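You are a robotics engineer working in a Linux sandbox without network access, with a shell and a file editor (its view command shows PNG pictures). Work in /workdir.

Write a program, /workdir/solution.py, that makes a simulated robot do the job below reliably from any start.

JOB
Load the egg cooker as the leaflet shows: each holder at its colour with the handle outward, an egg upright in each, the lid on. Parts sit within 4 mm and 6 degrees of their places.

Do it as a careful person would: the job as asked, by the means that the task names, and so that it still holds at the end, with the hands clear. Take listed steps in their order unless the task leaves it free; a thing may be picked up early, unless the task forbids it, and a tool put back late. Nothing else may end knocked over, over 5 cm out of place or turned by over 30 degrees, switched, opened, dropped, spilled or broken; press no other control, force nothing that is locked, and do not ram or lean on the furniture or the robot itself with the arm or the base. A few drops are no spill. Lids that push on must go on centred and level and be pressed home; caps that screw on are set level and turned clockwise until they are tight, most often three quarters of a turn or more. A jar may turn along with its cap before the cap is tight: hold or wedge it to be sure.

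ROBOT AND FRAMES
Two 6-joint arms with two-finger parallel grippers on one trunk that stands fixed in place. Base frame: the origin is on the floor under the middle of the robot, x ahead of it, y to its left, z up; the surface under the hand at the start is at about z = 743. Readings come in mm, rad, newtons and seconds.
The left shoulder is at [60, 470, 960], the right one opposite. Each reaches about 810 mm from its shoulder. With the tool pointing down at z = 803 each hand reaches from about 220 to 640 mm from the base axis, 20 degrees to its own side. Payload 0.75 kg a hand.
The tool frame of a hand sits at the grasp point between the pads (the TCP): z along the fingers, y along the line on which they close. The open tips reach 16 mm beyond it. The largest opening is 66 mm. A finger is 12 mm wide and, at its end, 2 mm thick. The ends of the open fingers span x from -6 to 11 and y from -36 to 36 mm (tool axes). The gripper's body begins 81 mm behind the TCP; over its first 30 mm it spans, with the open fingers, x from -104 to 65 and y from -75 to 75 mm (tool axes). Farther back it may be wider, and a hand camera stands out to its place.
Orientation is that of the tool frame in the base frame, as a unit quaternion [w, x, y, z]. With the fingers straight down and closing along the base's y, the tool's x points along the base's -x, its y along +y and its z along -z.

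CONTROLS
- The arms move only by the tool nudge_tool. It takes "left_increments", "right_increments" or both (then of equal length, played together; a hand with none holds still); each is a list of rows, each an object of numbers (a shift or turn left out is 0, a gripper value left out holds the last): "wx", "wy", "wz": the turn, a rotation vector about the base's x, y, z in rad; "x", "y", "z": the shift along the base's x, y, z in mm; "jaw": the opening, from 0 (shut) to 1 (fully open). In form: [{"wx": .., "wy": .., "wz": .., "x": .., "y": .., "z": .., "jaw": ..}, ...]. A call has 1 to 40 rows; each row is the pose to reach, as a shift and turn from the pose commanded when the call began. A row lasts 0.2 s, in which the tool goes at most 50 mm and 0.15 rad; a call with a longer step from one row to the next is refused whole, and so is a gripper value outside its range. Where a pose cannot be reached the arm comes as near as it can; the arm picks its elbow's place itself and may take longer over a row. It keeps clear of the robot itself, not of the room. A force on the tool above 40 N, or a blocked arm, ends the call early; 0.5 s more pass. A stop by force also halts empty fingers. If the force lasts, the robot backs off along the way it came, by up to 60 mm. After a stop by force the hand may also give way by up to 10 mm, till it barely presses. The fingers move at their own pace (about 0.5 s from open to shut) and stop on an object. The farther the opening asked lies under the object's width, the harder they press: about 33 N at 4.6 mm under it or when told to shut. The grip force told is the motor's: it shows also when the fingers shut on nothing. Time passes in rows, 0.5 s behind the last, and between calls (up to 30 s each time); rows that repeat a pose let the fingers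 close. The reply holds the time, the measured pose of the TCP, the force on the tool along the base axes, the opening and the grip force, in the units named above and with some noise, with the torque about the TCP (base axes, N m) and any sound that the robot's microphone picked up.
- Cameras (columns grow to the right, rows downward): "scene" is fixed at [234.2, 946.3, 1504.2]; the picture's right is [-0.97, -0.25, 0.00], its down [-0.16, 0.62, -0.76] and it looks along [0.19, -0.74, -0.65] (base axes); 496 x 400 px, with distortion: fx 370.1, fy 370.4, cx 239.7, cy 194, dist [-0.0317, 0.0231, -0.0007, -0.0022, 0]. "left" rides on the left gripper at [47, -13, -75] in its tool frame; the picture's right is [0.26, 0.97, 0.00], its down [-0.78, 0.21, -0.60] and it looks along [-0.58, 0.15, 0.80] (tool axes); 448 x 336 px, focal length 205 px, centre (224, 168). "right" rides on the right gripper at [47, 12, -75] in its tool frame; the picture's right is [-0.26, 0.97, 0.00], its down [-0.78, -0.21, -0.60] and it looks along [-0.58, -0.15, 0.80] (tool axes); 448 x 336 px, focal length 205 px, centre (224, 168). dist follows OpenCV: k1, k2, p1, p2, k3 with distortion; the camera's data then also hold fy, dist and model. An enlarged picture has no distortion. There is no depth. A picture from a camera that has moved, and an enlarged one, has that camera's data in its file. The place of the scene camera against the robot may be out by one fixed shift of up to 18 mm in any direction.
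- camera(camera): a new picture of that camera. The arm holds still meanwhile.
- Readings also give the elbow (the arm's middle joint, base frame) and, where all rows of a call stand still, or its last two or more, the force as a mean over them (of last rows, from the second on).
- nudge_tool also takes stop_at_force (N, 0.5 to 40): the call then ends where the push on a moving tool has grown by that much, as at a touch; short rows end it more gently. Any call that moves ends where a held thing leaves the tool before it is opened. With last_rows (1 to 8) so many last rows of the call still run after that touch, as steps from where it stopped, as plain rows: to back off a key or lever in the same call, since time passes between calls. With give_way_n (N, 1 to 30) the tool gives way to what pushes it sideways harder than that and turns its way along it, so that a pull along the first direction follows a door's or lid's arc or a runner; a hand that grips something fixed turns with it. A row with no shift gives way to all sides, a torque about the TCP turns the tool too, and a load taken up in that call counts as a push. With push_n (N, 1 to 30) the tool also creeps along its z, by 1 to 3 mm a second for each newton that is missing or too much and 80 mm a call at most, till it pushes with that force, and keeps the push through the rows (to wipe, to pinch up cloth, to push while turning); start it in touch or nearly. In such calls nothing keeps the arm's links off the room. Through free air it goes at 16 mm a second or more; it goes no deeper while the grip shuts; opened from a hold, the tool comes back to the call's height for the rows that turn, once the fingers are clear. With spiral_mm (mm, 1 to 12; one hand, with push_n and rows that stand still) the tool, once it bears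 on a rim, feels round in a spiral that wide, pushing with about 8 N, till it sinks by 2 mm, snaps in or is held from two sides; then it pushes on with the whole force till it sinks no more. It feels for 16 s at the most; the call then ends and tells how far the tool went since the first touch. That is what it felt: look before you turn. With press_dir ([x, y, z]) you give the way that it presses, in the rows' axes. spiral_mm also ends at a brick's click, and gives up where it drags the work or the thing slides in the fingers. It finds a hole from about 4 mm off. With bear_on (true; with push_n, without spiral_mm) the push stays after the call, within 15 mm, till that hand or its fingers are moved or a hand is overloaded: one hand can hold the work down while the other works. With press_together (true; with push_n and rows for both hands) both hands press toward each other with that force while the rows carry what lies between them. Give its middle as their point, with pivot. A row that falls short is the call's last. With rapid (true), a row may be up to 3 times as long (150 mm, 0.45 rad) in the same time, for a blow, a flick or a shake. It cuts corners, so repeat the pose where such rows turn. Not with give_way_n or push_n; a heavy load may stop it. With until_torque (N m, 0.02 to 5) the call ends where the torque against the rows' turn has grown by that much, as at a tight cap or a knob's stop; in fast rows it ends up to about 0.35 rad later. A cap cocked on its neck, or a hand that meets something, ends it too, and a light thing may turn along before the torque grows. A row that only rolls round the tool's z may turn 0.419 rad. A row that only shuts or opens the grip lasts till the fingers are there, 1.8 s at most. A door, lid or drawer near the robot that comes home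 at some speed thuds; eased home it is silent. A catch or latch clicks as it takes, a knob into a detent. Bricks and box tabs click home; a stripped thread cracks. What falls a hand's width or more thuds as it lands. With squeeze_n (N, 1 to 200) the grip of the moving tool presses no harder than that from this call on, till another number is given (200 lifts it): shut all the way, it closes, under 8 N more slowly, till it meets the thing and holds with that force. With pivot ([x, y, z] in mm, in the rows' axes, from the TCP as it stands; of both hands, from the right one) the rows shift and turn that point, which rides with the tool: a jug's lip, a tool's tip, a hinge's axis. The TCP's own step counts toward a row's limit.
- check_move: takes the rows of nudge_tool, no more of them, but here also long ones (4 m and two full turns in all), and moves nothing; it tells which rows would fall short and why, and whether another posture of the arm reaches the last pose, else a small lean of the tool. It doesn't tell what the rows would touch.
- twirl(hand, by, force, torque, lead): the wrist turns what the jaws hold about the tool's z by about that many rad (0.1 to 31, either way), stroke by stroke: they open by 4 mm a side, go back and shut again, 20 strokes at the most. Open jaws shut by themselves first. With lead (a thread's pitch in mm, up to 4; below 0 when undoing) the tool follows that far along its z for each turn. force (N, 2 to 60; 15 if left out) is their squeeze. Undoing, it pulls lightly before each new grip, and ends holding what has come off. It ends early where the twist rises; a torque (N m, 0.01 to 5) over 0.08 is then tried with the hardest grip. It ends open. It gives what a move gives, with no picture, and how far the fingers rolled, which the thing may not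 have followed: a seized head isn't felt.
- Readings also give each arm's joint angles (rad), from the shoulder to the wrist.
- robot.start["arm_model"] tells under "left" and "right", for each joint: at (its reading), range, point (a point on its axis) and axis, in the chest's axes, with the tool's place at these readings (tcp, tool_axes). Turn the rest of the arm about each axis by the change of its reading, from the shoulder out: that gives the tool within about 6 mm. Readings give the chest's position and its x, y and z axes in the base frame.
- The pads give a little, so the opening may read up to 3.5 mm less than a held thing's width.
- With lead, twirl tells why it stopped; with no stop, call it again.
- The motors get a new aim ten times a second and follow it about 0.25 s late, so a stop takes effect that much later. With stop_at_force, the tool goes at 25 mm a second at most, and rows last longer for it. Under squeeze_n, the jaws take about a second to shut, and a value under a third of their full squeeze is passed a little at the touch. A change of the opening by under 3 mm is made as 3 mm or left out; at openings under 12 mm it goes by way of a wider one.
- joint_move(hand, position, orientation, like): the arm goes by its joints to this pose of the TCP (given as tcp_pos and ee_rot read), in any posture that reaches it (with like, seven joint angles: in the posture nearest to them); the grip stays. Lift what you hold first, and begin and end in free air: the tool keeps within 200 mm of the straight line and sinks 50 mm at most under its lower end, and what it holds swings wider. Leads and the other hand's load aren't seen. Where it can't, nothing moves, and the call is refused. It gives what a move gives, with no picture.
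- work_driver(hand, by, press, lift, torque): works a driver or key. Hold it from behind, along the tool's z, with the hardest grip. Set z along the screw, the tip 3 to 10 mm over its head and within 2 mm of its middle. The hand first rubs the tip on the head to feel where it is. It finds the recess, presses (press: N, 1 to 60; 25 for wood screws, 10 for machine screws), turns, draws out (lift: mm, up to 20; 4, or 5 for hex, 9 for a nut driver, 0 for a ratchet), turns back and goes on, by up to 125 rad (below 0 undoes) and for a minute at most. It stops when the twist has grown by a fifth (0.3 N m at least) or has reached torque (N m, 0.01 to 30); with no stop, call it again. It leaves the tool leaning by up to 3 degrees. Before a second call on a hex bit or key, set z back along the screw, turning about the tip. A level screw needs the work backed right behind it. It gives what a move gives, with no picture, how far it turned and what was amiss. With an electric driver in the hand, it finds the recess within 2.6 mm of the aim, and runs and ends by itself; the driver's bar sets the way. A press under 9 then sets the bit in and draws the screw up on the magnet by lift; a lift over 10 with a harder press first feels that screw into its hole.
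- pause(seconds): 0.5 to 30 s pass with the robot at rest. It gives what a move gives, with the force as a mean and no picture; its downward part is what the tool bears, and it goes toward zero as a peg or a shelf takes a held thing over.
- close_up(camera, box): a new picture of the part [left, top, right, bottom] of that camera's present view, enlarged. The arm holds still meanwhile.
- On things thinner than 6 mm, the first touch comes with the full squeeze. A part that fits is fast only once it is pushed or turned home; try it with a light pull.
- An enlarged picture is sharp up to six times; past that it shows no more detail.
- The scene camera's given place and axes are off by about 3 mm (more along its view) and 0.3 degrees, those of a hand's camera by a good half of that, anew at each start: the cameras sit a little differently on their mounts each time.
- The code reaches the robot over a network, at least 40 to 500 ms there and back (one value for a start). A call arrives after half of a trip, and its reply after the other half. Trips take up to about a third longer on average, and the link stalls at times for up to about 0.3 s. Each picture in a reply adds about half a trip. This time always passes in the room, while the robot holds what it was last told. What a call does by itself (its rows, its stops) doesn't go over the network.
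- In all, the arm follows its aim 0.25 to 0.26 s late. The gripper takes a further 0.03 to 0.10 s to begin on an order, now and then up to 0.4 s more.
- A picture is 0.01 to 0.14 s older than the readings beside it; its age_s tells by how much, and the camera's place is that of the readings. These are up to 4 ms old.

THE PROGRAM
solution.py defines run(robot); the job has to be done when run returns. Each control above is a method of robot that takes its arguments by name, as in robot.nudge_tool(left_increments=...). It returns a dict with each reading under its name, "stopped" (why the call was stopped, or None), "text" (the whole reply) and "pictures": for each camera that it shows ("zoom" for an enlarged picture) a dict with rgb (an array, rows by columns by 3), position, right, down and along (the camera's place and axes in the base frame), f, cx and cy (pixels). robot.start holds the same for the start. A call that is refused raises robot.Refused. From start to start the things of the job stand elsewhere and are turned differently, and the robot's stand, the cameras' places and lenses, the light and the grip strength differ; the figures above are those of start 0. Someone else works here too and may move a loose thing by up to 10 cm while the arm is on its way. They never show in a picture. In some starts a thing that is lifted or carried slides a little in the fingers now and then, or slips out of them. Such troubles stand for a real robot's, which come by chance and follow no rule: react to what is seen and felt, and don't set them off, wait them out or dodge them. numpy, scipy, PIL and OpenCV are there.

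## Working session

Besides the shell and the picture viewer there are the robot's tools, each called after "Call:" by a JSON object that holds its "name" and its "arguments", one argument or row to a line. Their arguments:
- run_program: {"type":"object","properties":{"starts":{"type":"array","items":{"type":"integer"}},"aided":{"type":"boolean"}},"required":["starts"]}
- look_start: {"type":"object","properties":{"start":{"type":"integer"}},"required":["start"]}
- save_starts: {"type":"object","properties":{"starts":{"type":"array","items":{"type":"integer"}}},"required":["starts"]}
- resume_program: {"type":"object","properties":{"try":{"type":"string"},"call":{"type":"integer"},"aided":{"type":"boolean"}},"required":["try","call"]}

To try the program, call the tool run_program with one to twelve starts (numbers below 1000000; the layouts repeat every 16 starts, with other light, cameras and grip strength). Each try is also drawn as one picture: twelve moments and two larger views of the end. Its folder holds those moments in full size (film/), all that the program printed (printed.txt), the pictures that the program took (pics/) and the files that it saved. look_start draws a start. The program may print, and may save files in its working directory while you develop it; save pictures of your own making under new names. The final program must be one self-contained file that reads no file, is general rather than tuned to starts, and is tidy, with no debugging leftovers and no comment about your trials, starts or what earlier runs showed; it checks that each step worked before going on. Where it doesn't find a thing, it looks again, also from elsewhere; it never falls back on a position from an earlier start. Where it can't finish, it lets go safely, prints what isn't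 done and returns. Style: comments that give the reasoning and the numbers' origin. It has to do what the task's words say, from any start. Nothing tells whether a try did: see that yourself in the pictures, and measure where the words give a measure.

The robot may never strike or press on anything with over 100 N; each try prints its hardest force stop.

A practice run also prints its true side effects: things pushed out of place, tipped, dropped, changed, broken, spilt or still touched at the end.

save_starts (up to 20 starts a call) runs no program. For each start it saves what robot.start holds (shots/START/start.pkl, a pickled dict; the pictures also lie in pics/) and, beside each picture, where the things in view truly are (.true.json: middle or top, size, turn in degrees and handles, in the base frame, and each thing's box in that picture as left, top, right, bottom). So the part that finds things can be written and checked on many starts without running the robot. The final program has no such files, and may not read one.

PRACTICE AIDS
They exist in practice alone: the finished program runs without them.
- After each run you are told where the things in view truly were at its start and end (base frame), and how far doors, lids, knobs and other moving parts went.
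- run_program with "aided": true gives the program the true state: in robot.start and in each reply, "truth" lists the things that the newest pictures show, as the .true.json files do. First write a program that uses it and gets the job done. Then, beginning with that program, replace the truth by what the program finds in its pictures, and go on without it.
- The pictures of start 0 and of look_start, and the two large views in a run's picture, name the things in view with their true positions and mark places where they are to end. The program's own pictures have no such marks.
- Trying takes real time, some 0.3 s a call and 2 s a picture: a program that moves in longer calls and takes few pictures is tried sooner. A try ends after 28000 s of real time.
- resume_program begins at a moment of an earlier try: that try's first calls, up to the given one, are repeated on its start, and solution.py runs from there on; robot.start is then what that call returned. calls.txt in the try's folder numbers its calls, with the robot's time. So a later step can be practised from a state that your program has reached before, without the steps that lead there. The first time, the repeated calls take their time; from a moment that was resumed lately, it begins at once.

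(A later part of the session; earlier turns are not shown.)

```bash
cd /workdir; ls; wc -l parts/*; cat parts/1_geometry.py parts/2_shapes.py
```

```text
build.py
dev
mont.py
parts
parts_v1
parts_v2
parts_v3
parts_v4
pics
runs
shots
solution.py
start0
v
    89 parts/1_geometry.py
   289 parts/2_shapes.py
   203 parts/3_vision.py
   332 parts/4_belief.py
   263 parts/5_arm.py
   360 parts/6_plan.py
   140 parts/7_look.py
   268 parts/8_transfer.py
   239 parts/9_job.py
   113 parts/debug.py
  2296 total
"""Load the egg cooker in the leaflet's order: guard, grid, six holders, six eggs, lid.

Every part is an edge model that is fitted to enlarged pictures.  All fits feed one Kalman
filter, which also learns the errors of the arms and cameras.  Most places lie beyond the reach
of a hand that points straight down, so grasps and paths are searched for against solid models.
Units: mm, rad, N.  A pose is a 4 x 4 matrix; most functions also take stacks of them.
"""
import contextlib
import itertools
from collections import Counter

import cv2
import numpy as np
from numpy.linalg import inv, norm
from scipy.optimize import linear_sum_assignment
from scipy.spatial.transform import Rotation

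DEG = np.pi / 180
SIDES = (-1, 1)


class Trouble(Exception):
    """A step did not go as planned; the message tells what was seen or felt."""


# ------------------------------------------------------------------------------------ geometry

def twist(step):
    """The pose for a shift and a rotation vector, given as six numbers."""
    step = np.asarray(step, float)
    rows = step.reshape(-1, 6)
    poses = np.tile(np.eye(4), (len(rows), 1, 1))
    poses[:, :3, :3] = Rotation.from_rotvec(rows[:, 3:]).as_matrix()
    poses[:, :3, 3] = rows[:, :3]
    return poses.reshape(step.shape[:-1] + (4, 4))


def untwist(pose):
    return np.concatenate([pose[..., :3, 3],
                           Rotation.from_matrix(pose[..., :3, :3]).as_rotvec()], -1)


def shift(x=0.0, y=0.0, z=0.0):
    offset = np.stack(np.broadcast_arrays(x, y, z), -1)
    poses = np.tile(np.eye(4), offset.shape[:-1] + (1, 1))
    poses[..., :3, 3] = offset
    return poses


def about(axis, angle):
    """The pose turned by `angle` about the axis "x", "y" or "z"."""
    i, j = {"x": (1, 2), "y": (2, 0), "z": (0, 1)}[axis]
    poses = np.tile(np.eye(4), np.shape(angle) + (1, 1))
    poses[..., i, i] = poses[..., j, j] = np.cos(angle)
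    poses[..., j, i] = np.sin(angle)
    poses[..., i, j] = -np.sin(angle)
    return poses


def flat(x, y, z, yaw):
    return shift(x, y, z) @ about("z", yaw)


def moved(pose, points):
    """Points of a frame, expressed in the frame that holds its pose."""
    return points @ np.swapaxes(pose[..., :3, :3], -1, -2) + pose[..., None, :3, 3]


def unit(vectors):
    return vectors / (norm(vectors, axis=-1, keepdims=True) + 1e-12)


def yaw_of(pose):
    return np.arctan2(pose[..., 1, 0], pose[..., 0, 0])


def tilt_of(pose):
    return np.arccos(np.clip(pose[..., 2, 2], -1, 1))


def wrapped(angle, period=2 * np.pi):
    return (angle + period / 2) % period - period / 2


def lattice(*axes):
    """All combinations of the axes' values, one to a row."""
    return np.stack(np.meshgrid(*axes, indexing="ij"), -1).reshape(-1, len(axes))


# -------------------------------------------------------------------------------------- shapes
# An edge sample is nine numbers: its place, its direction and the way to its brighter side
# (zero where that depends on the light).  All sizes were measured in enlarged pictures.

def line(start, end, count, bright=(0, 0, 0)):
    start, end = np.array(start, float), np.array(end, float)
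    places = start + np.outer((np.arange(count) + 0.5) / count, end - start)
    return np.c_[places, np.tile(np.r_[unit(end - start), bright], (count, 1))]


def rectangle(x, y, z, half_x, half_y, spacing, inside=0):
    """A level rectangle; `inside` is 1 if it is brighter than what surrounds it, -1 if darker."""
    count_x, count_y = (max(1, round(2 * half / spacing)) for half in (half_x, half_y))
    edges = []
    for side in SIDES:
        at_x, at_y = x + side * half_x, y + side * half_y
        edges += [line((x - half_x, at_y, z), (x + half_x, at_y, z), count_x,
                       (0, -side * inside, 0)),
                  line((at_x, y - half_y, z), (at_x, y + half_y, z), count_y,
                       (-side * inside, 0, 0))]
    return np.vstack(edges)


def circle(x, y, z, radius, count, inside=0):
    angle = (np.arange(count) + 0.5) * 2 * np.pi / count
    out = np.c_[np.cos(angle), np.sin(angle), np.zeros(count)]
    return np.c_[(x, y, z) + radius * out, np.cross((0, 0, 1), out), -inside * out]


def box(x, y, half_x, half_y, bottom, top):
    return x - half_x, y - half_y, bottom, x + half_x, y + half_y, top


def box_skin(corners, spacing):
    """Points that cover the surface of a box."""
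    low, high = np.array(corners[:3], float), np.array(corners[3:], float)
    points = lattice(*(np.linspace(a, b, int(np.ceil((b - a) / spacing)) + 1)
                       for a, b in zip(low, high)))
    return points[(np.isclose(points, low) | np.isclose(points, high)).any(1)]


def turned_body(radii, heights):
    """The farthest point in given directions of a convex body that is round about z."""
    def farthest(directions):
        level = norm(directions[:, :2], axis=1)
        best = (np.outer(level, radii) + np.outer(directions[:, 2], heights)).argmax(1)
        return np.c_[unit(directions[:, :2]) * np.take(radii, best)[:, None],
                     np.take(heights, best)]
    return farthest


def silhouette(farthest, count, eye):
    """Evenly spread edge samples on the outline of a convex body as seen from `eye`."""
    sight = unit(farthest(np.array([[1.0, 1, 1], [-1, -1, -1]])).mean(0) - eye)
    across = unit(np.cross(sight, np.eye(3)[np.abs(sight).argmin()]))
    angle = np.arange(48) * 2 * np.pi / 48
    fan = np.outer(np.cos(angle), across) + np.outer(np.sin(angle), np.cross(sight, across))
    normals = fan
    for _ in range(2):  # in perspective the grazing rays spread, and the normals lean with them
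        rays = farthest(normals) - eye
        normals = unit(fan - np.outer((rays * fan).sum(1) / (rays @ sight), sight))
    corners = farthest(normals)
    chords = np.roll(corners, -1, 0) - corners
    lengths = norm(np.cross(chords, sight), axis=1) + 1e-9
    run = np.r_[0, np.cumsum(lengths)]
    wanted = (np.arange(count) + 0.5) / count * run[-1]
    index = np.searchsorted(run, wanted) - 1
    places = corners[index] + chords[index] * ((wanted - run[index]) / lengths[index])[:, None]
    along = unit(np.cross((normals + np.roll(normals, -1, 0))[index], places - eye))
    return np.c_[places, along, np.zeros((count, 3))]


class Shape:
    """What a kind of thing looks like (edges, one curved body) and fills (boxes, balls)."""

    def __init__(self, edges=(), boxes=(), balls=(), curved=None, period=2 * np.pi, clear=False,
                 toppled=(), leaning=(), spacing=13):
        self.edges = np.vstack(list(edges) + [np.zeros((0, 9))])
        self.boxes = np.array(boxes, float).reshape(-1, 6)
        self.balls = np.array(balls, float).reshape(-1, 4)
        self.curved = curved    # its farthest-point function and its number of samples
        self.period = period    # the turn about z after which it looks the same; 0 if round
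        self.clear = clear      # whether it hides none of its own edges
        directions = unit(box_skin((-1, -1, -1, 1, 1, 1), 0.7))
        self.skin = np.vstack([box_skin(corners, spacing) for corners in self.boxes]
                              + [ball[:3] + ball[3] * directions for ball in self.balls])
        self.low, self.high = self.skin.min(0), self.skin.max(0)
        self.corners = lattice(*zip(self.low, self.high))
        self.radius = norm(self.skin[:, :2], axis=1).max()
        # Its poses on a table: upright, then those after a fall; and those against a neighbour.
        self.rests = [np.eye(4)] + [self.grounded(turn) for turn in toppled]
        self.leans = [self.grounded(turn) for turn in leaning]

    def grounded(self, turn):
        skin = moved(turn, self.skin)
        return shift(*-skin[:, :2].mean(0), -skin[:, 2].min()) @ turn

    def seen_from(self, eye, stride=1):
        """The edge samples that the shape itself does not hide."""
        edges = self.edges[::stride]
        if not self.clear:
            edges = edges[~self.hides(edges[:, :3], eye, -0.15)]
        return np.vstack([edges, silhouette(*self.curved, eye)[::stride]]) if self.curved else edges

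    def hides(self, points, eye, grown):
        """Whether the shape, grown by so much, lies between each point and the eye."""
        rays = (eye - points)[:, None] + 1e-9
        near = (self.boxes[:, :3] - grown - points[:, None]) / rays
        far = (self.boxes[:, 3:] + grown - points[:, None]) / rays
        enter, leave = np.minimum(near, far).max(2), np.maximum(near, far).min(2)
        to_ball = self.balls[:, :3] - points[:, None]
        share = np.clip((to_ball * rays).sum(2) / (rays * rays).sum(2), 0, 1)
        miss = norm(to_ball - share[..., None] * rays, axis=2)
        return (((enter < leave) & (leave > 0) & (enter < 1)).any(1)
                | (miss < self.balls[:, 3] + grown).any(1))

    def distance(self, points):
        """How far each point is from the solid; below zero inside it."""
        nearest = np.full(len(points), np.inf, np.float32)
        columns = np.ascontiguousarray(points.T, np.float32)
        for corners in self.boxes.astype(np.float32):
            gap = np.maximum(corners[:3, None] - columns, columns - corners[3:, None])
            nearest = np.minimum(nearest, norm(np.maximum(gap, 0), axis=0)
                                 + np.minimum(gap.max(0), 0))
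        for ball in self.balls.astype(np.float32):
            nearest = np.minimum(nearest, norm(columns - ball[:3, None], axis=0) - ball[3])
        return nearest


# Each shape has its origin in the middle of its underside.  The cooker's x runs along it and its
# y away from the side with the label.
RIM, FLOOR = 110.0, 30.0    # the cooker's rim and the floor of its 204 x 142 mm well
GUARD_PLATE = 12.0          # top of the guard's plate, on which the grid and the holders stand
GRID_WALL = 22.0
RING, RING_HOLE = 21.0, 19.5    # top of a holder's ring plate, and the radius of its hole
KNOB = np.array([0, 29, 101.0])   # middle of a holder's 18 x 12 x 26 mm handle
HANDLE = np.vstack([KNOB + lattice((-8, 0, 8), (-5, 5), (-12, -4, 4, 12)),     # 1 mm deep in it
                    lattice((-5, 5), [24], np.arange(24, 88, 8))])
EGG_IN_RING, EGG_IN_BOARD = 5.5, 6.0    # height of an egg's underside there
EGG_WAIST = 24.5            # height of an egg's widest part
LID_RIB = 5.0               # the ribs under the lid sink so far into the well
COLUMNS, ROW = (70, 0, -70), 39     # the cells, in the leaflet's order of columns
MARK_ROW = 82.5             # the colour marks on the rim


def fin_edges(bottom, top, count):
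    """The 44 x 4 mm fin by which the guard and the grid are carried."""
    return [rectangle(0, 0, top, 22, 2, 5)] + [line((x, y, bottom), (x, y, top), count)
                                               for x in (-22, 22) for y in (-2, 2)]


def cooker_shape():
    edges = [rectangle(0, 0, RIM, 102, 71, 4, -1), rectangle(0, 0, RIM - 2, 119.8, 91.7, 12),
             rectangle(0, 0, 0, 120, 92, 16)]
    edges += [rectangle(x, side * MARK_ROW, RIM + 0.5, 16, 5.5, 4.5)
              for x in COLUMNS for side in SIDES]
    edges += [line((-100, -92.5, z), (100, -92.5, z), 16) for z in (35.4, 85)]   # the label
    edges += [line((x, -92.5, 35.4), (x, -92.5, 85), 6) for x in (-100, 100)]
    walls = []
    for side in SIDES:   # the upper outer edges are rounded, hence the narrower top layer
        walls += [box(0, side * 81.5, 120, 10.5, 0, RIM - 2), box(side * 111, 0, 9, 71, 0, RIM - 2),
                  box(0, side * 80, 117, 9, RIM - 3, RIM),
                  box(side * 109.5, 0, 7.5, 71, RIM - 3, RIM)]
    return Shape(edges, walls + [box(0, 0, 102, 71, 0, FLOOR), box(0, 0, 144, 12, 0, 5)])


def guard_shape():
    """Only a few of its holes are used, since they fit just as well a whole row further on."""
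    edges = [circle(9.79 * i, 9.55 * j, GUARD_PLATE, 2.7, 4, -1)
             for i in range(-9, 10, 3) for j in ((-6, -2, 2, 6) if i % 2 else (-4, 4))]
    edges += [rectangle(0, 0, z, 100, 69, 4) for z in (GUARD_PLATE - 2, GUARD_PLATE)]
    feet = [box(90 * i, 57 * j, 5, 5, 0, GUARD_PLATE - 2) for i in SIDES for j in SIDES]
    return Shape(edges + fin_edges(GUARD_PLATE, 34, 7),
                 [box(0, 0, 100, 69, GUARD_PLATE - 2, GUARD_PLATE),
                  box(0, 0, 22, 2, GUARD_PLATE, 34)] + feet, period=np.pi)


def grid_shape():
    edges = fin_edges(27, 52, 3) + [rectangle(0, 0, 27, 28, 12, 8)]
    walls = [box(0, 0, 22, 2, 27, 52), box(0, 0, 28, 12, 24, 27)]
    for y in (-ROW, ROW):
        edges += [rectangle(0, y, GRID_WALL, 99.5, 29.5, 6), rectangle(0, y, 0, 99.5, 29.5, 8, -1)]
        walls += [box(0, y + side * 28.25, 99.5, 1.25, 0, GRID_WALL) for side in SIDES]
        for x in COLUMNS:
            edges += [rectangle(x, y, GRID_WALL, 27, 27, 9, -1), rectangle(x, y, 0, 27, 27, 9, 1)]
            walls += [box(x + side * 28.25, y, 1.25, 27, 0, GRID_WALL) for side in SIDES]
    return Shape(edges, walls, period=np.pi)


def holder_shape():
    edges = [rectangle(0, 0, RING, 25, 25, 4), rectangle(0, 0, 3, 25, 25, 7),
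             circle(0, 0, RING, RING_HOLE, 28)]
    edges += [line((side * 6, 24, 24), (side * 6, 24, 86), 14) for side in SIDES]
    solids = [box(0, 0, 25, 25, 0, 3), box(0, 0, 25, 25, RING - 2, RING),
              box(0, 24, 5.6, 1, 3, 88), box(0, KNOB[1], 9, 6, 88, 114)]
    falls = [about("y", 100 * DEG), about("y", -100 * DEG), about("x", 117 * DEG),
             about("x", -84 * DEG)]     # on a plate's edge and the handle
    leans = [*about("x", np.arange(-24, -80, -15) * DEG),   # mostly toward the heavy handle
             *about("y", np.array([-70, -45, 45, 70]) * DEG)]
    return Shape(edges, solids, toppled=falls, leaning=leans,
                 curved=(lambda way: KNOB + np.sign(way) * (6, 3, 10) + 3 * unit(way), 36))


def egg_shape():
    angle = np.linspace(0, np.pi, 120)
    radii = 21.37 * np.abs(np.sin(angle)) ** 1.07 * (1 + 0.15 * np.cos(angle))
    balls = [(0, 0, 20, 19.8), (0, 0, 25, 21.5), (0, 0, 34, 19), (0, 0, 43, 13.7)]
    return Shape(balls=balls, curved=(turned_body(radii, 28.5 * (1 - np.cos(angle))), 64),
                 period=0, toppled=[about("y", 90 * DEG)])


def lid_shape():
    edges = [rectangle(0, 0, 7.5, 114, 58, 6)]
    edges += [rectangle(side * 97.5, 0, LID_RIB, 3, 50, 8, 1) for side in SIDES]
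    solids = [box(0, 0, 114, 58, LID_RIB, 9), box(0, 0, 9, 9, 9, 32)]
    solids += [box(side * 97.5, 0, 2.5, 50, 0, LID_RIB) for side in SIDES]
    knob = turned_body((8.5, 10.2, 10.9, 10.9, 10.2, 8.5), (20, 20.7, 22.4, 29.6, 31.3, 32))
    return Shape(edges, solids, curved=(knob, 32), period=np.pi, clear=True)


def board_shape():
    holes = [circle(x, y, 20, 18, 8) for x in (-33, 33) for y in (-66, 0, 66)]
    return Shape([rectangle(0, 0, 20, 66, 100, 6), rectangle(0, 0, 0, 66, 100, 8)] + holes,
                 [box(0, 0, 66, 100, 0, 20)], period=np.pi)


def leaflet_shape():
    """A 420 x 302 mm card that leans back by 30 degrees, with the frames round its drawings."""
    def at(x, up):
        return x, up * np.sin(30 * DEG), up * np.cos(30 * DEG)
    edges = [line(at(-201, up), at(201, up), 20) for up in (0, 96, 184, 272, 302)]
    edges += [line(at(x, 8), at(x, 272), 16) for x in (-210, 0, 210)]
    edges += [line(at(x, 96), at(x, 272), 10) for x in (-100.5, 100.5)]
    steps = [(-210, at(0, up + 20)[1], at(0, up)[2], 210, 170, at(0, up + 20)[2])
             for up in range(0, 300, 20)]
    return Shape(edges, steps, clear=True)


COOKER, GUARD, GRID, HOLDER = cooker_shape(), guard_shape(), grid_shape(), holder_shape()
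EGG, LID, BOARD, LEAFLET = egg_shape(), lid_shape(), board_shape(), leaflet_shape()
NAMES = {COOKER: "cooker", LEAFLET: "leaflet", GUARD: "element guard", GRID: "holder grid",
         LID: "lid", BOARD: "egg board", HOLDER: "holder", EGG: "egg"}
# The robot's shoulders and the plate that carries them, which overhangs the table (base frame).
PEDESTAL = Shape(boxes=[box(75, 0, 105, 605, 775, 835)]
                 + [box(60, 470 * side, 70, 70, 835, 1030) for side in SIDES], spacing=200)

# A finger in cross-sections: tool z, its x from and to, and its inner and outer face counted from
# half the opening.  The inner faces lean, so flat things are held by the very tips.
FINGER = np.array([(16, -3, 9, 0, 2), (0, -8, 12, 1.2, 8), (-15, -14, 15, 2.3, 14),
                   (-30, -19, 18, 3.4, 21), (-38, -22, 21, 4, 23.5), (-47, -25, 27, 4.7, 25.5),
                   (-57, -28, 28, 5.5, 26.5), (-66, -21, 21, 6, 26.5), (-73, -21, 21, 6.5, 26.5)])
TIP = np.array([3.0, 0, 16])    # midway between the finger tips, in the tool frame
# The rest of the hand: rail, its top plate, hand camera, the housing opposite, neck and wrist.
HAND = Shape(boxes=[box(0, 0, 19, 77, -100, -73), box(0, 0, 34, 45, -104, -95),
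                    box(52, 0, 13, 26, -96, -74), box(-88, 0, 27, 27, -138, -93),
                    box(-14, 0, 28, 20, -135, -88), box(0, 0, 30, 30, -225, -135)], spacing=27)


def finger_bounds(heights):
    return [np.interp(-heights, -FINGER[:, 0], column) for column in FINGER.T[1:]]


def finger_sections(opening, heights):
    """Points round both fingers at the given tool heights: [finger, height, point, xyz]."""
    low, high, inner, outer = finger_bounds(heights)
    ring = [np.c_[low + (high - low) * share, face + opening / 2, heights]
            for face in (inner, outer) for share in (0, 1 / 3, 2 / 3, 1)]
    return np.stack(ring, 1) * np.array([[1, -1, 1], [1, 1, 1]])[:, None, None]


def hand_distance(points, opening):
    """How far each set of points in the tool frame is from the fingers and the hand."""
    x, y, z = np.moveaxis(points, -1, 0)
    low, high, inner, outer = finger_bounds(z)
    y = np.abs(y) - np.reshape(opening, (-1, 1)) / 2
    gaps = np.array([np.maximum(low - x, x - high), np.maximum(inner - y, y - outer), z - TIP[2]])
    fingers = norm(np.maximum(gaps, 0), axis=0) + np.minimum(gaps.max(0), 0)
    return np.minimum(np.where(z < FINGER[-1, 0], np.inf, fingers),
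                      HAND.distance(points.reshape(-1, 3)).reshape(z.shape)).min(1)


def hand_skin(opening):
    """Points that cover the fingers and the hand, for one opening or for many."""
    heights = np.array([16, 10, 4, -2, -8, -14, -20, -27, -35, -45, -55, -66])
    fingers = finger_sections(0, heights).reshape(-1, 3)
    sides = np.repeat([-0.5, 0.5, 0], [len(fingers) // 2] * 2 + [len(HAND.skin)])
    return np.vstack([fingers, HAND.skin]) + np.multiply.outer(opening, np.outer(sides, (0, 1, 0)))
```

```bash
cd /workdir; cat parts/3_vision.py parts/4_belief.py
```

```text
# -------------------------------------------------------------------------------------- vision

def camera_pose(picture):
    pose = shift(*picture["position"])
    axes = np.c_[picture["right"], picture["down"], picture["along"]]
    pose[:3, :3] = Rotation.from_matrix(axes).as_matrix()
    return pose


def sample(image, pixels, method=cv2.INTER_LINEAR, border=cv2.BORDER_CONSTANT):
    """The image's values at a table of pixel positions."""
    if not np.size(pixels):
        return np.zeros(np.shape(pixels)[:2] + image.shape[2:])
    return cv2.remap(image, np.asarray(pixels, np.float32), None, method, borderMode=border)


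class View:
    """An undistorted picture.  Poses given to it are those of a shape in the camera's frame.

    `blockers` are pairs of a shape and its pose that may hide the shape looked for.
    """

    def __init__(self, rgb, focal, centre, camera):
        self.image = cv2.GaussianBlur(np.asarray(rgb, np.float32), (0, 0), 0.7)
        self.focal, self.camera = focal, camera
        self.centre = np.float32(centre) - 0.5   # OpenCV counts from a pixel's middle
        self.free = np.zeros(rgb.shape[:2], np.uint8)
        self.free[3:-3, 3:-3] = 1
        self.fields = {}

    def pixels(self, points):
        return points[..., :2] * (self.focal / np.maximum(points[..., 2:], 1)) + self.centre

    def cover(self, points, margin):
        """Leave out of all fits what the convex hull of these points covers."""
        hull = cv2.convexHull(np.clip(self.pixels(points), -2e4, 2e4).astype(np.int32))
        cv2.fillConvexPoly(self.free, hull, 0)
        cv2.polylines(self.free, [hull], True, 0, 2 * int(margin) + 1)

    def is_free(self, points):
        return sample(self.free, self.pixels(points)[None], cv2.INTER_NEAREST)[0] > 0

    def visible(self, shape, pose, blockers, in_picture=True):
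        edges = shape.seen_from(inv(pose)[:3, 3])
        if in_picture:
            edges = edges[self.is_free(moved(pose, edges[:, :3]))]
        return edges[~self.blocked(moved(pose, edges[:, :3]), blockers)]

    @staticmethod
    def blocked(points, blockers):
        hidden = np.zeros(len(points), bool)
        for shape, pose in blockers:
            middle = moved(pose, shape.corners).mean(0)
            if (norm(np.cross(unit(points), middle), axis=1) < norm(shape.high - shape.low) / 2).any():
                back = inv(pose)
                hidden |= shape.hides(moved(back, points), back[:3, 3], 0.5)
        return hidden

    def normals(self, pose, edges):
        """Each sample's pixel, its normal in the picture and the sign of its brighter side."""
        places = self.pixels(moved(pose, edges[:, :3]))
        along, bright = (self.pixels(moved(pose, edges[:, :3] + 0.1 * edges[:, k:k + 3])) - places
                         for k in (3, 6))
        normals = unit(along)[:, ::-1] * (-1, 1)
        return places, normals, np.sign((bright * normals).sum(1))

    def field(self, blur):
        """Edge directions as (cos, sin) of the doubled angle, spread over `blur` pixels.

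        Returns the field and the factor by which it is smaller than the picture.
        """
        level = max(0, round(2 * np.log2(blur)))
        if not self.fields:
            smooth = cv2.GaussianBlur(self.image, (0, 0), 0.8)
            dx, dy = cv2.Sobel(smooth, -1, 1, 0, scale=1 / 8), cv2.Sobel(smooth, -1, 0, 1, scale=1 / 8)
            doubled = np.dstack([(dx * dx - dy * dy).sum(2), 2 * (dx * dy).sum(2)])
            # Edges count alike whatever their contrast, once it is well over the grain.
            self.fields["sharp"] = doubled * (self.free / (norm(doubled, axis=2) + 12))[..., None]
        if level not in self.fields:
            blur = 2 ** (level / 2)
            scale = min(1, 1.5 / blur)
            small = cv2.resize(self.fields["sharp"], None, fx=scale, fy=scale,
                               interpolation=cv2.INTER_AREA)
            self.fields[level] = cv2.GaussianBlur(small, (0, 0), blur * scale) * (1 + blur / 2), scale
        return self.fields[level]

    def agreement(self, pose, edges, points, blur):
        """How well the picture's edges agree with each set of `points`: `edges` moved a little."""
        field, scale = self.field(blur)
        normal_x, normal_y = self.normals(pose, edges)[1].T
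        wanted = np.c_[normal_x ** 2 - normal_y ** 2, 2 * normal_x * normal_y].astype(np.float32)
        lens = np.diag([self.focal * scale, self.focal * scale, 1, 0])[:3]
        lens[:2, 2] = (self.centre + 0.5) * scale - 0.5
        found = sample(field, cv2.perspectiveTransform(points, lens))
        return found.reshape(len(points), -1) @ wanted.ravel() / len(edges)

    def seek(self, shape, pose, spread, blockers):
        """Promising poses among many drawn round `pose` with the covariance `spread`.

        The wider that leaves the search, the more are given; none if the pose is certain.
        """
        edges = self.visible(shape, pose, blockers, in_picture=False)
        edges = edges[::1 + len(edges) // 150]
        if len(edges) < 10:
            return
        steps = np.random.default_rng(0).normal(size=(3000, 6)) @ np.linalg.cholesky(spread).T
        steps[0] = 0
        pixels = self.pixels(moved(pose @ twist(steps[:100]), edges[:, :3]))
        scatter = np.median(norm(pixels - pixels[0], axis=2))
        unlikely = 0.004 * (steps @ inv(spread) * steps).sum(1)

        def ranked(middle, scale):
            poses = middle @ twist(scale * steps)
            blur = max(1, scale * scatter / 6)
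            scores = self.agreement(middle, edges, moved(poses, edges[:, :3]), blur)
            return poses[np.argsort(scale ** 2 * unlikely - scores)]

        if scatter > 1.5:
            for best in ranked(pose, 1.3)[:int(np.clip(scatter / 4, 1, 8))]:
                for scale in (0.5, 0.2, 0.08):
                    if scale * scatter > 2:
                        best = ranked(best, scale)[0]
                yield best

    def nearest_edges(self, pose, edges, reach):
        """Search along each sample's normal: the edge's pixel, the normal, and if there is one."""
        places, normals, signs = self.normals(pose, edges)
        offsets = np.arange(-reach - 3, reach + 3.01, 0.5)
        track = places[:, None] + offsets[:, None] * normals[:, None]
        sideways = (normals[:, ::-1] * (-1, 1))[:, None]
        left, middle, right = (sample(self.image, track + k * sideways, cv2.INTER_CUBIC,
                                      cv2.BORDER_REPLICATE) for k in (-1.5, 0, 1.5))
        profile = (left + middle + right) / 3
        slope = profile[:, 2:] - profile[:, :-2]
        strength = np.where(signs[:, None] == 0, np.sqrt((slope ** 2).mean(2)),
                            slope.mean(2) * signs[:, None])
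        before, here, after = strength[:, 4:-6], strength[:, 5:-5], strength[:, 6:-4]
        askew = np.sqrt(((right - left)[:, 6:-6] ** 2).mean(2)) / 3
        # The share of the slope that is left 2.5 pixels away tells shading from an outline.
        soft = ((slope[:, :-10] + slope[:, 10:]) * slope[:, 5:-5]).mean(2) / (2 * here ** 2 + 1e-6)
        sharp = np.abs(here) * np.clip(1 - soft / 0.6, 0, 1) ** 2
        # A peak of over 2 grey levels a pixel that runs within about 30 degrees of the edge.
        peak = (here > before) & (here >= after) & (here > 2) & (askew < 0.6 * here) & (sharp > 0)
        merit = peak * sharp ** 0.5 * np.exp(-(offsets[6:-6] / reach) ** 2)
        best = np.arange(len(edges)), merit.argmax(1)
        bend = np.minimum(before[best] - 2 * here[best] + after[best], -1e-6)
        offset = offsets[6:-6][best[1]] + np.clip(0.25 * (before[best] - after[best]) / bend, -1, 1)
        return places + offset[:, None] * normals, normals, peak[best]

    def fit(self, shape, start, expected, spread, blockers):
        """Move the shape from `start` onto the picture's edges, given where it is expected.

        Returns the pose, the information matrix that the edges add, the share of the visible
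        samples that lie on an edge, and their number.
        """
        pose, prior = start, inv(spread)
        per_mm = self.focal / max(moved(start, shape.corners)[:, 2].mean(), 60)
        tolerance = max(1.1, 0.6 * per_mm)   # the models are good to about 0.6 mm
        for reach in np.ceil(np.array([6, 3.5, 2, 2]) * tolerance):
            edges = self.visible(shape, pose, blockers)
            if len(edges) < 10:
                return pose, np.zeros((6, 6)), 0.0, 0
            targets, normals, found = self.nearest_edges(pose, edges, reach)
            for width in reach * np.array([0.5, 0.4, 0.3, 0.25]):
                points = moved(pose, edges[:, :3])
                misses = ((targets - self.pixels(points)) * normals).sum(1)
                depth = points[:, 2:]
                pull = np.c_[normals, -(normals * points[:, :2] / depth).sum(1)] * self.focal / depth
                pull = pull @ pose[:3, :3]
                slopes = np.c_[pull, np.cross(edges[:, :3], pull)]
                # Robust weights; neighbouring samples err alike, so each counts for a third.
                weights = found / (1 + (misses / width) ** 2) ** 2 / (3 * (tolerance / 2) ** 2)
                information = slopes.T @ (slopes * weights[:, None])
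                gradient = slopes.T @ (weights * misses) - prior @ untwist(inv(expected) @ pose)
                pose = pose @ twist(np.linalg.solve(information + prior, gradient))
        hits = int((found & (np.abs(misses) < tolerance)).sum())
        return pose, information, hits / len(edges), hits

    def shows(self, points, world):
        """Which of these points of the base frame can be seen."""
        points = moved(inv(self.camera.pose), points)
        return self.is_free(points) & ~self.blocked(points, world.blockers(self))

    def colour(self, points, blockers=()):
        """The median colour at those of the points that can be seen, or None."""
        seen = self.is_free(points) & ~self.blocked(points, blockers)
        if seen.mean() < 0.3:
            return None
        return np.median(sample(self.image, self.pixels(points[seen])[None])[0], 0)


def colour_name(colour, metal):
    """Name a handle's or a mark's colour; bare metal beside it tells the light's cast and strength."""
    if colour is None or metal is None:
        return None
    relative = (colour + 5) / (metal + 5)   # the offset keeps grain from tinting black
    hue, saturation, value = cv2.cvtColor(np.float32([[relative]]), cv2.COLOR_RGB2HSV)[0, 0]
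    if saturation < 0.24:
        return "white" if value > 0.57 else "black"
    hues = {"red": 0, "yellow": 52, "green": 125, "blue": 215}
    return min(hues, key=lambda name: abs(wrapped(hue - hues[name], 360)))


# ------------------------------------------------------------------------------ what is where

class Belief:
    """A Kalman filter over the errors of all frames, six numbers to a frame."""

    def __init__(self):
        self.errors = np.zeros(0)
        self.covariance = np.zeros((0, 0))

    def new_slot(self):
        self.errors = np.pad(self.errors, (0, 6))
        self.covariance = np.pad(self.covariance, (0, 6))
        return np.arange(len(self.errors) - 6, len(self.errors))

    def predict(self, camera, frame):
        """The frame's pose as the camera should see it, and its derivatives by the errors."""
        expected = inv(camera.pose) @ frame.pose
        slopes = np.zeros((6, len(self.errors)))
        for index in np.union1d(camera.slots(), frame.slots()):
            self.errors[index] += 1e-5
            slopes[:, index] = untwist(inv(camera.pose @ expected) @ frame.pose) / 1e-5
            self.errors[index] -= 1e-5
        return expected, slopes

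    def correct(self, slopes, spread, step, information):
        """Take in a fit that moved a predicted pose with covariance `spread` by `step`."""
        gain = self.covariance @ slopes.T @ inv(spread)
        self.errors += gain @ step
        self.covariance -= gain @ (spread - inv(inv(spread) + information)) @ gain.T
        self.covariance = (self.covariance + self.covariance.T) / 2


def doubt(level, height, tilt, yaw):
    """Standard deviations of a pose's six numbers, from mm and degrees."""
    return np.array([level, level, height, tilt * DEG, tilt * DEG, yaw * DEG])


class Frame:
    """A pose relative to a parent frame (None for the base), with an error that is estimated."""

    def __init__(self, belief, parent, base, deviation):
        self.belief, self.slot = belief, belief.new_slot()
        self.parent, self.base = parent, base
        self.fade(0, deviation)

    @property
    def local(self):
        return self.base @ twist(self.belief.errors[self.slot])

    @property
    def pose(self):
        return self.parent.pose @ self.local if self.parent else self.local

    def slots(self):
        return np.r_[self.parent.slots(), self.slot] if self.parent else self.slot

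    def attach(self, parent, pose):
        """From now on the frame rides on `parent`, starting from `pose` in the base frame."""
        self.parent, self.base = parent, inv(parent.pose) @ pose
        self.fade(0, np.zeros(6))

    def loosen(self, deviation, axes=None):
        """Add doubt, along and about its own axes or those of another pose in the base frame."""
        axes = np.eye(4) if axes is None else inv(self.pose) @ axes
        turn, lever = axes[:3, :3], np.cross(axes[:3, 3], axes[:3, :3].T).T
        factor = np.block([[turn, lever], [0 * turn, turn]]) * deviation
        self.belief.covariance[np.ix_(self.slot, self.slot)] += factor @ factor.T

    def fade(self, kept, deviation):
        """Forget the error's estimate but for the share `kept`."""
        self.belief.errors[self.slot] *= kept
        self.belief.covariance[self.slot] *= kept
        self.belief.covariance[:, self.slot] *= kept
        self.loosen(np.sqrt(1 - kept ** 2) * deviation)


class Thing(Frame):
    def __init__(self, shape, parent, pose):
        super().__init__(parent.belief, parent, inv(parent.pose) @ pose, np.zeros(6))
        self.shape = shape
        self.votes = Counter()  # a holder's colour as the pictures have shown it
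        self.tries = 0          # how often the robot has set about moving it

    @property
    def colour(self):
        return max(self.votes, key=self.votes.get, default=None)

    @property
    def in_cooker(self):
        return is_of_cooker(self.parent)

    @property
    def middle(self):
        return moved(self.pose, self.shape.corners).mean(0)

    def surroundings(self, margin):
        """The corners of a box round the thing."""
        corners = moved(self.pose, self.shape.corners)
        return corners + margin * np.sign(corners - self.middle)

    def __str__(self):
        return f"{self.colour} holder" if self.colour else NAMES[self.shape]


def is_of_cooker(frame):
    """Whether the frame is the cooker, or a thing that it carries."""
    return isinstance(frame, Thing) and (frame.shape is COOKER or frame.in_cooker)


WORK_AREA = (190, -720, 950, 860)   # x and y from and to: what the arms reach, and a little more
SPOTS = lattice(np.arange(230, 860, 40), np.arange(-560, 780, 40), [0])     # for searching it
FIT_NOISE = doubt(0.2, 0.3, 0.15, 0.1)  # what the models' own errors leave open in one picture
# How far a thing may slide, in the tool's axes: mainly along the pads and round the closing line.
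SLIDE = np.array([3, 0.2, 3, 1.5 * DEG, 6 * DEG, 1 * DEG])
# Shares of samples that lie on an edge.  A true fit has 0.6 even in a poor picture, but a wide
# search finds as much in clutter.  Beyond a clean fit there is no need to search on.
GOOD_FIT, SURE_FIT, CLEAN_FIT = 0.55, 0.7, 0.88


def around(spot, half_width):
    return np.r_[spot[:2] - half_width, spot[:2] + half_width]


def handle_colour(view, pose, blockers):
    handle = KNOB + lattice((-3, 3), (-2, 2), (-6, 0, 6))
    ring = circle(0, 0, RING, 23, 12)[:, :3]
    return colour_name(*(view.colour(moved(pose, points), blockers) for points in (handle, ring)))


class World:
    """The things found so far, and the means to find and follow them in pictures."""

    def __init__(self):
        self.belief = Belief()
        self.table = Frame(self.belief, None, shift(z=743), doubt(0, 10, 0, 0))
        self.things = []
        self.vacated = {}   # shape: the place from which such a thing has last gone
        self.unseen = np.ones(len(SPOTS))   # the chance that a missing thing there was overlooked

    def all(self, shape):
        return [thing for thing in self.things if thing.shape is shape]

    @property
    def height(self):
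        return self.table.pose[2, 3]

    def forget(self, thing):
        debug_say("forget", thing, thing.pose[:3, 3])  # DEBUG
        self.things.remove(thing)
        self.vacated[thing.shape] = np.r_[thing.middle[:2], self.height]
        self.unseen[:] = 1

    def blockers(self, view, but=None):
        back = inv(view.camera.pose)
        return [(thing.shape, back @ thing.pose) for thing in self.things if thing is not but]

    def share_in_view(self, view, thing):
        pose = inv(view.camera.pose) @ thing.pose
        return (len(view.visible(thing.shape, pose, self.blockers(view, thing)))
                / len(thing.shape.seen_from(inv(pose)[:3, 3])))

    def match(self, view, thing, seek=True):
        """Fit the thing to a picture.  Returns the fit's merit (0 if the thing is not there, 1 for
        a clean fit just where expected), the pose, and the arguments for correcting the belief."""
        expected, slopes = self.belief.predict(view.camera, thing)
        spread = slopes @ self.belief.covariance @ slopes.T + np.diag(FIT_NOISE ** 2)
        # Distance comes from apparent size, which blur and bevels falsify by about 0.15 mm a side.
        sight = inv(expected)[:3, 3] * 0.15 / thing.shape.radius
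        spread[:3, :3] += np.outer(sight, sight)
        blockers, fits = self.blockers(view, thing), []
        restarts = view.seek(thing.shape, expected, spread, blockers) if seek else ()
        for start in itertools.chain([expected], restarts):
            pose, information, quality, hits = view.fit(thing.shape, start, expected, spread, blockers)
            step = untwist(inv(expected) @ pose)
            surprise = step @ inv(spread) @ step    # 6 is usual for six numbers
            merit = quality ** 2 * np.exp(-surprise / 25)
            fits.append((merit * hits ** 0.5, merit, quality, hits, surprise, pose, step, information))
            if len(fits) > 1 and quality > CLEAN_FIT:
                break
        _, merit, quality, hits, surprise, pose, step, information = max(fits, key=lambda fit: fit[0])
        debug_fit(view, thing, pose, blockers, quality, hits, step, surprise)  # DEBUG
        needed = SURE_FIT if len(fits) > 4 and thing.shape is COOKER else GOOD_FIT
        good = quality >= needed and hits >= 20 and surprise < 40
        return good * merit, pose, (slopes, spread, step, information)

    def observe(self, view, thing, nudged=False, seek=True):
        """Correct all estimates by a picture of the thing; False if it is not where expected.

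        With `nudged` it may have been pushed or have slid a little, if that fits clearly better.
        """
        merit, pose, correction = self.match(view, thing, seek)
        if nudged and merit < 0.6:
            before = self.belief.covariance.copy()
            if thing.parent is self.table and tilt_of(thing.pose) < 5 * DEG:
                thing.loosen(doubt(6, 0, 0, 6))
            elif thing.parent is self.table or thing.in_cooker:
                thing.loosen(doubt(4, 4, 5, 5), shift(*thing.middle))
            elif thing.parent is view.camera.parent:
                thing.loosen(SLIDE, thing.parent.pose @ shift(*TIP))
            else:   # the hand's own camera tells how it is held, so it is the hand that is off
                thing.parent.loosen(doubt(5, 5, 1, 1))
            loose = self.match(view, thing)
            if merit < 0.6 * loose[0]:
                merit, pose, correction = loose
            else:
                self.belief.covariance = before
        if merit:
            self.belief.correct(*correction)
        if merit and thing.shape is HOLDER and not thing.tries:     # later the hand shades it
            name = handle_colour(view, pose, self.blockers(view, thing))
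            thing.votes.update({name: view.focal / pose[2, 3]} if name else {})
        return merit > 0

    def candidates(self, view, shape, rest, area):
        """Places and turns on the table at which the picture resembles the shape, best first."""
        back, skin = inv(view.camera.pose), moved(rest, shape.skin)
        radius = norm(skin[:, :2], axis=1).max()
        period = shape.period if rest is shape.rests[0] else 2 * np.pi
        step = 4 if radius < 60 else 6
        yaws = np.arange(0, period or 1e-3, 1.5 * step / radius)
        if shape in (LEAFLET, COOKER):      # their print faces the robot, more or less
            yaws = yaws[np.sin(yaws) < (-0.6 if shape is LEAFLET else 0)]
        side = 24 * step    # within a patch this wide the shape shows the same edges
        offsets = lattice(*[np.arange(0, side, step) - side / 2] * 2, [0])
        found = []
        for x, y in lattice(np.arange(area[0], area[2], side), np.arange(area[1], area[3], side)):
            middle = np.array([x + side / 2, y + side / 2, self.height])
            places = middle + offsets
            usable = view.is_free(moved(back, places + (0, 0, min(skin[:, 2].max(), 30))))
            for thing in self.things:
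                if {thing.shape, shape} != {EGG, BOARD}:
                    local = moved(inv(thing.pose), places + (0, 0, 10))
                    usable &= ((local < thing.shape.low) | (local > thing.shape.high)).any(1)
            if not usable.any():
                continue
            places, slides = places[usable], np.float32(offsets[usable] @ back[:3, :3].T)
            for yaw in yaws:
                pose = back @ flat(*middle, yaw) @ rest
                edges = shape.seen_from(inv(pose)[:3, 3], 1 + len(shape.edges) // 100)
                points = np.repeat(slides[:, None], len(edges), 1)
                points += np.float32(moved(pose, edges[:, :3]))
                blur = 0.55 * step * view.focal / max(pose[2, 3], 100)
                scores = view.agreement(pose, edges, points, blur)
                found += [(scores[k], *places[k], yaw)
                          for k in np.argsort(-scores)[:2 if period else 60]]
        chosen = []
        for _, x, y, z, yaw in sorted(found, reverse=True)[:3000]:
            if all(np.hypot(x - a, y - b) > 2.5 * step
                   or abs(wrapped(yaw - c, period or 1)) * radius > 5 * step for a, b, c in chosen):
                chosen.append((x, y, yaw))
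                yield back @ flat(x, y, z, yaw) @ rest

    def discover(self, view, shape, wanted, area):
        """Add up to `wanted` things of this shape that are on the table and not yet known.

        Once such a thing has gone from where it was, toppled ones are looked for as well, and
        leaning ones near that place.
        """
        fits, blockers, searches = [], self.blockers(view), [(shape.rests[0], area)]
        if shape in self.vacated:
            searches += [(rest, area) for rest in shape.rests[1:]]
            searches += [(lean, around(self.vacated[shape], 140)) for lean in shape.leans]
        for rest, patch in searches:
            deviation = doubt(8, 4, 0.3, 8) if rest is shape.rests[0] else doubt(7, 7, 6, 6)
            spread = np.diag(deviation ** 2)
            for pose in itertools.islice(self.candidates(view, shape, rest, patch), 8 + 8 * wanted):
                start = next(view.seek(shape, pose, spread / 6, blockers), pose)
                pose, _, quality, hits = view.fit(shape, start, pose, spread, blockers)
                fits.append((quality ** 2 * hits, pose, spread, rest))
        for _, pose, spread, rest in sorted(fits, key=lambda fit: -fit[0]):
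            # Those taken meanwhile may hide parts of this one, so it is judged anew.
            pose, _, quality, hits = view.fit(shape, pose, pose, spread / 9, self.blockers(view))
            needed = 0.3 * len(shape.seen_from(inv(pose)[:3, 3]))
            debug_cand(view, shape, pose, quality, hits, needed)  # DEBUG
            if hits >= needed and quality >= (SURE_FIT if hits < 150 else GOOD_FIT):
                wanted -= self.admit(view, shape, rest, pose)
            if not wanted:
                break

    def admit(self, view, shape, rest, pose):
        """Make a thing of a fit if its colour is right and its place is free."""
        blockers, height = self.blockers(view), self.height
        if any(rest is lean for lean in shape.leans):   # any angle is possible, so the fit's holds
            rest = shape.grounded(view.camera.pose @ pose)
        found, upright = view.camera.pose @ pose @ inv(rest), rest is shape.rests[0]
        deviation = doubt(30, 0.3, 0.1, 10) if upright else doubt(30, 2, 4, 10)
        taken = [None] + [thing.colour for thing in self.things]
        if shape is HOLDER and handle_colour(view, pose, blockers) in taken:
            return False
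        if shape is EGG:
            shell = view.colour(moved(pose, lattice((-8, 0, 8), (-8, 0, 8), (26, 38))), blockers)
            if shell is None or shell[0] < 80 or shell[0] < 1.15 * shell[2]:   # brown and lit
                return False
            if any((np.abs((inv(board.pose) @ found)[:2, 3]) < BOARD.high[:2]).all()
                   for board in self.all(BOARD)):
                height += EGG_IN_BOARD if upright else 2 * EGG_IN_BOARD
                if EGG in self.vacated:     # after a fall it may lean in its hole
                    deviation = doubt(30, 2, 12, 10)
        eye = view.camera.pose[:3, 3]   # slide it along the line of sight onto what it stands on
        place = eye + (found[:3, 3] - eye) * (height - eye[2]) / (found[2, 3] - eye[2])
        standing = flat(*place, yaw_of(found)) @ rest
        others = [thing for thing in self.things if {thing.shape, shape} != {EGG, BOARD}]
        middle = moved(standing, shape.corners).mean(0)
        if (clearance(moved(standing, shape.skin)[None], others)[0] < -4
                or any(norm(thing.middle - middle) < 30 for thing in others)):
            return False
        thing = Thing(shape, self.table, standing)
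        thing.loosen(deviation, shift(*middle))
        if not self.observe(view, thing, seek=False):
            return False
        self.things.append(thing)
        debug_say("found", thing, thing.middle, round(tilt_of(thing.pose) / DEG))  # DEBUG
        return True


def clearance(points, things, limit=25.0):
    """For each set of points, its least distance from the things' solids, up to `limit`."""
    flat_points = points.reshape(-1, 3)
    x, y, z = columns = np.ascontiguousarray(flat_points.T, np.float32)
    lowest, highest = columns.min(1), columns.max(1)
    nearest = np.full(len(flat_points), limit, np.float32)
    for shape, pose in [(thing.shape, thing.pose) for thing in things] + [(PEDESTAL, np.eye(4))]:
        corners = moved(pose, shape.corners)
        low, high = corners.min(0) - limit, corners.max(0) + limit
        if (low < highest).all() and (high > lowest).all():
            near = np.flatnonzero((z < high[2]) & (x > low[0]) & (x < high[0])
                                  & (y > low[1]) & (y < high[1]))
            nearest[near] = np.minimum(nearest[near],
                                       shape.distance(moved(inv(pose), flat_points[near])))
    return nearest.reshape(points.shape[:-1]).min(-1)
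```

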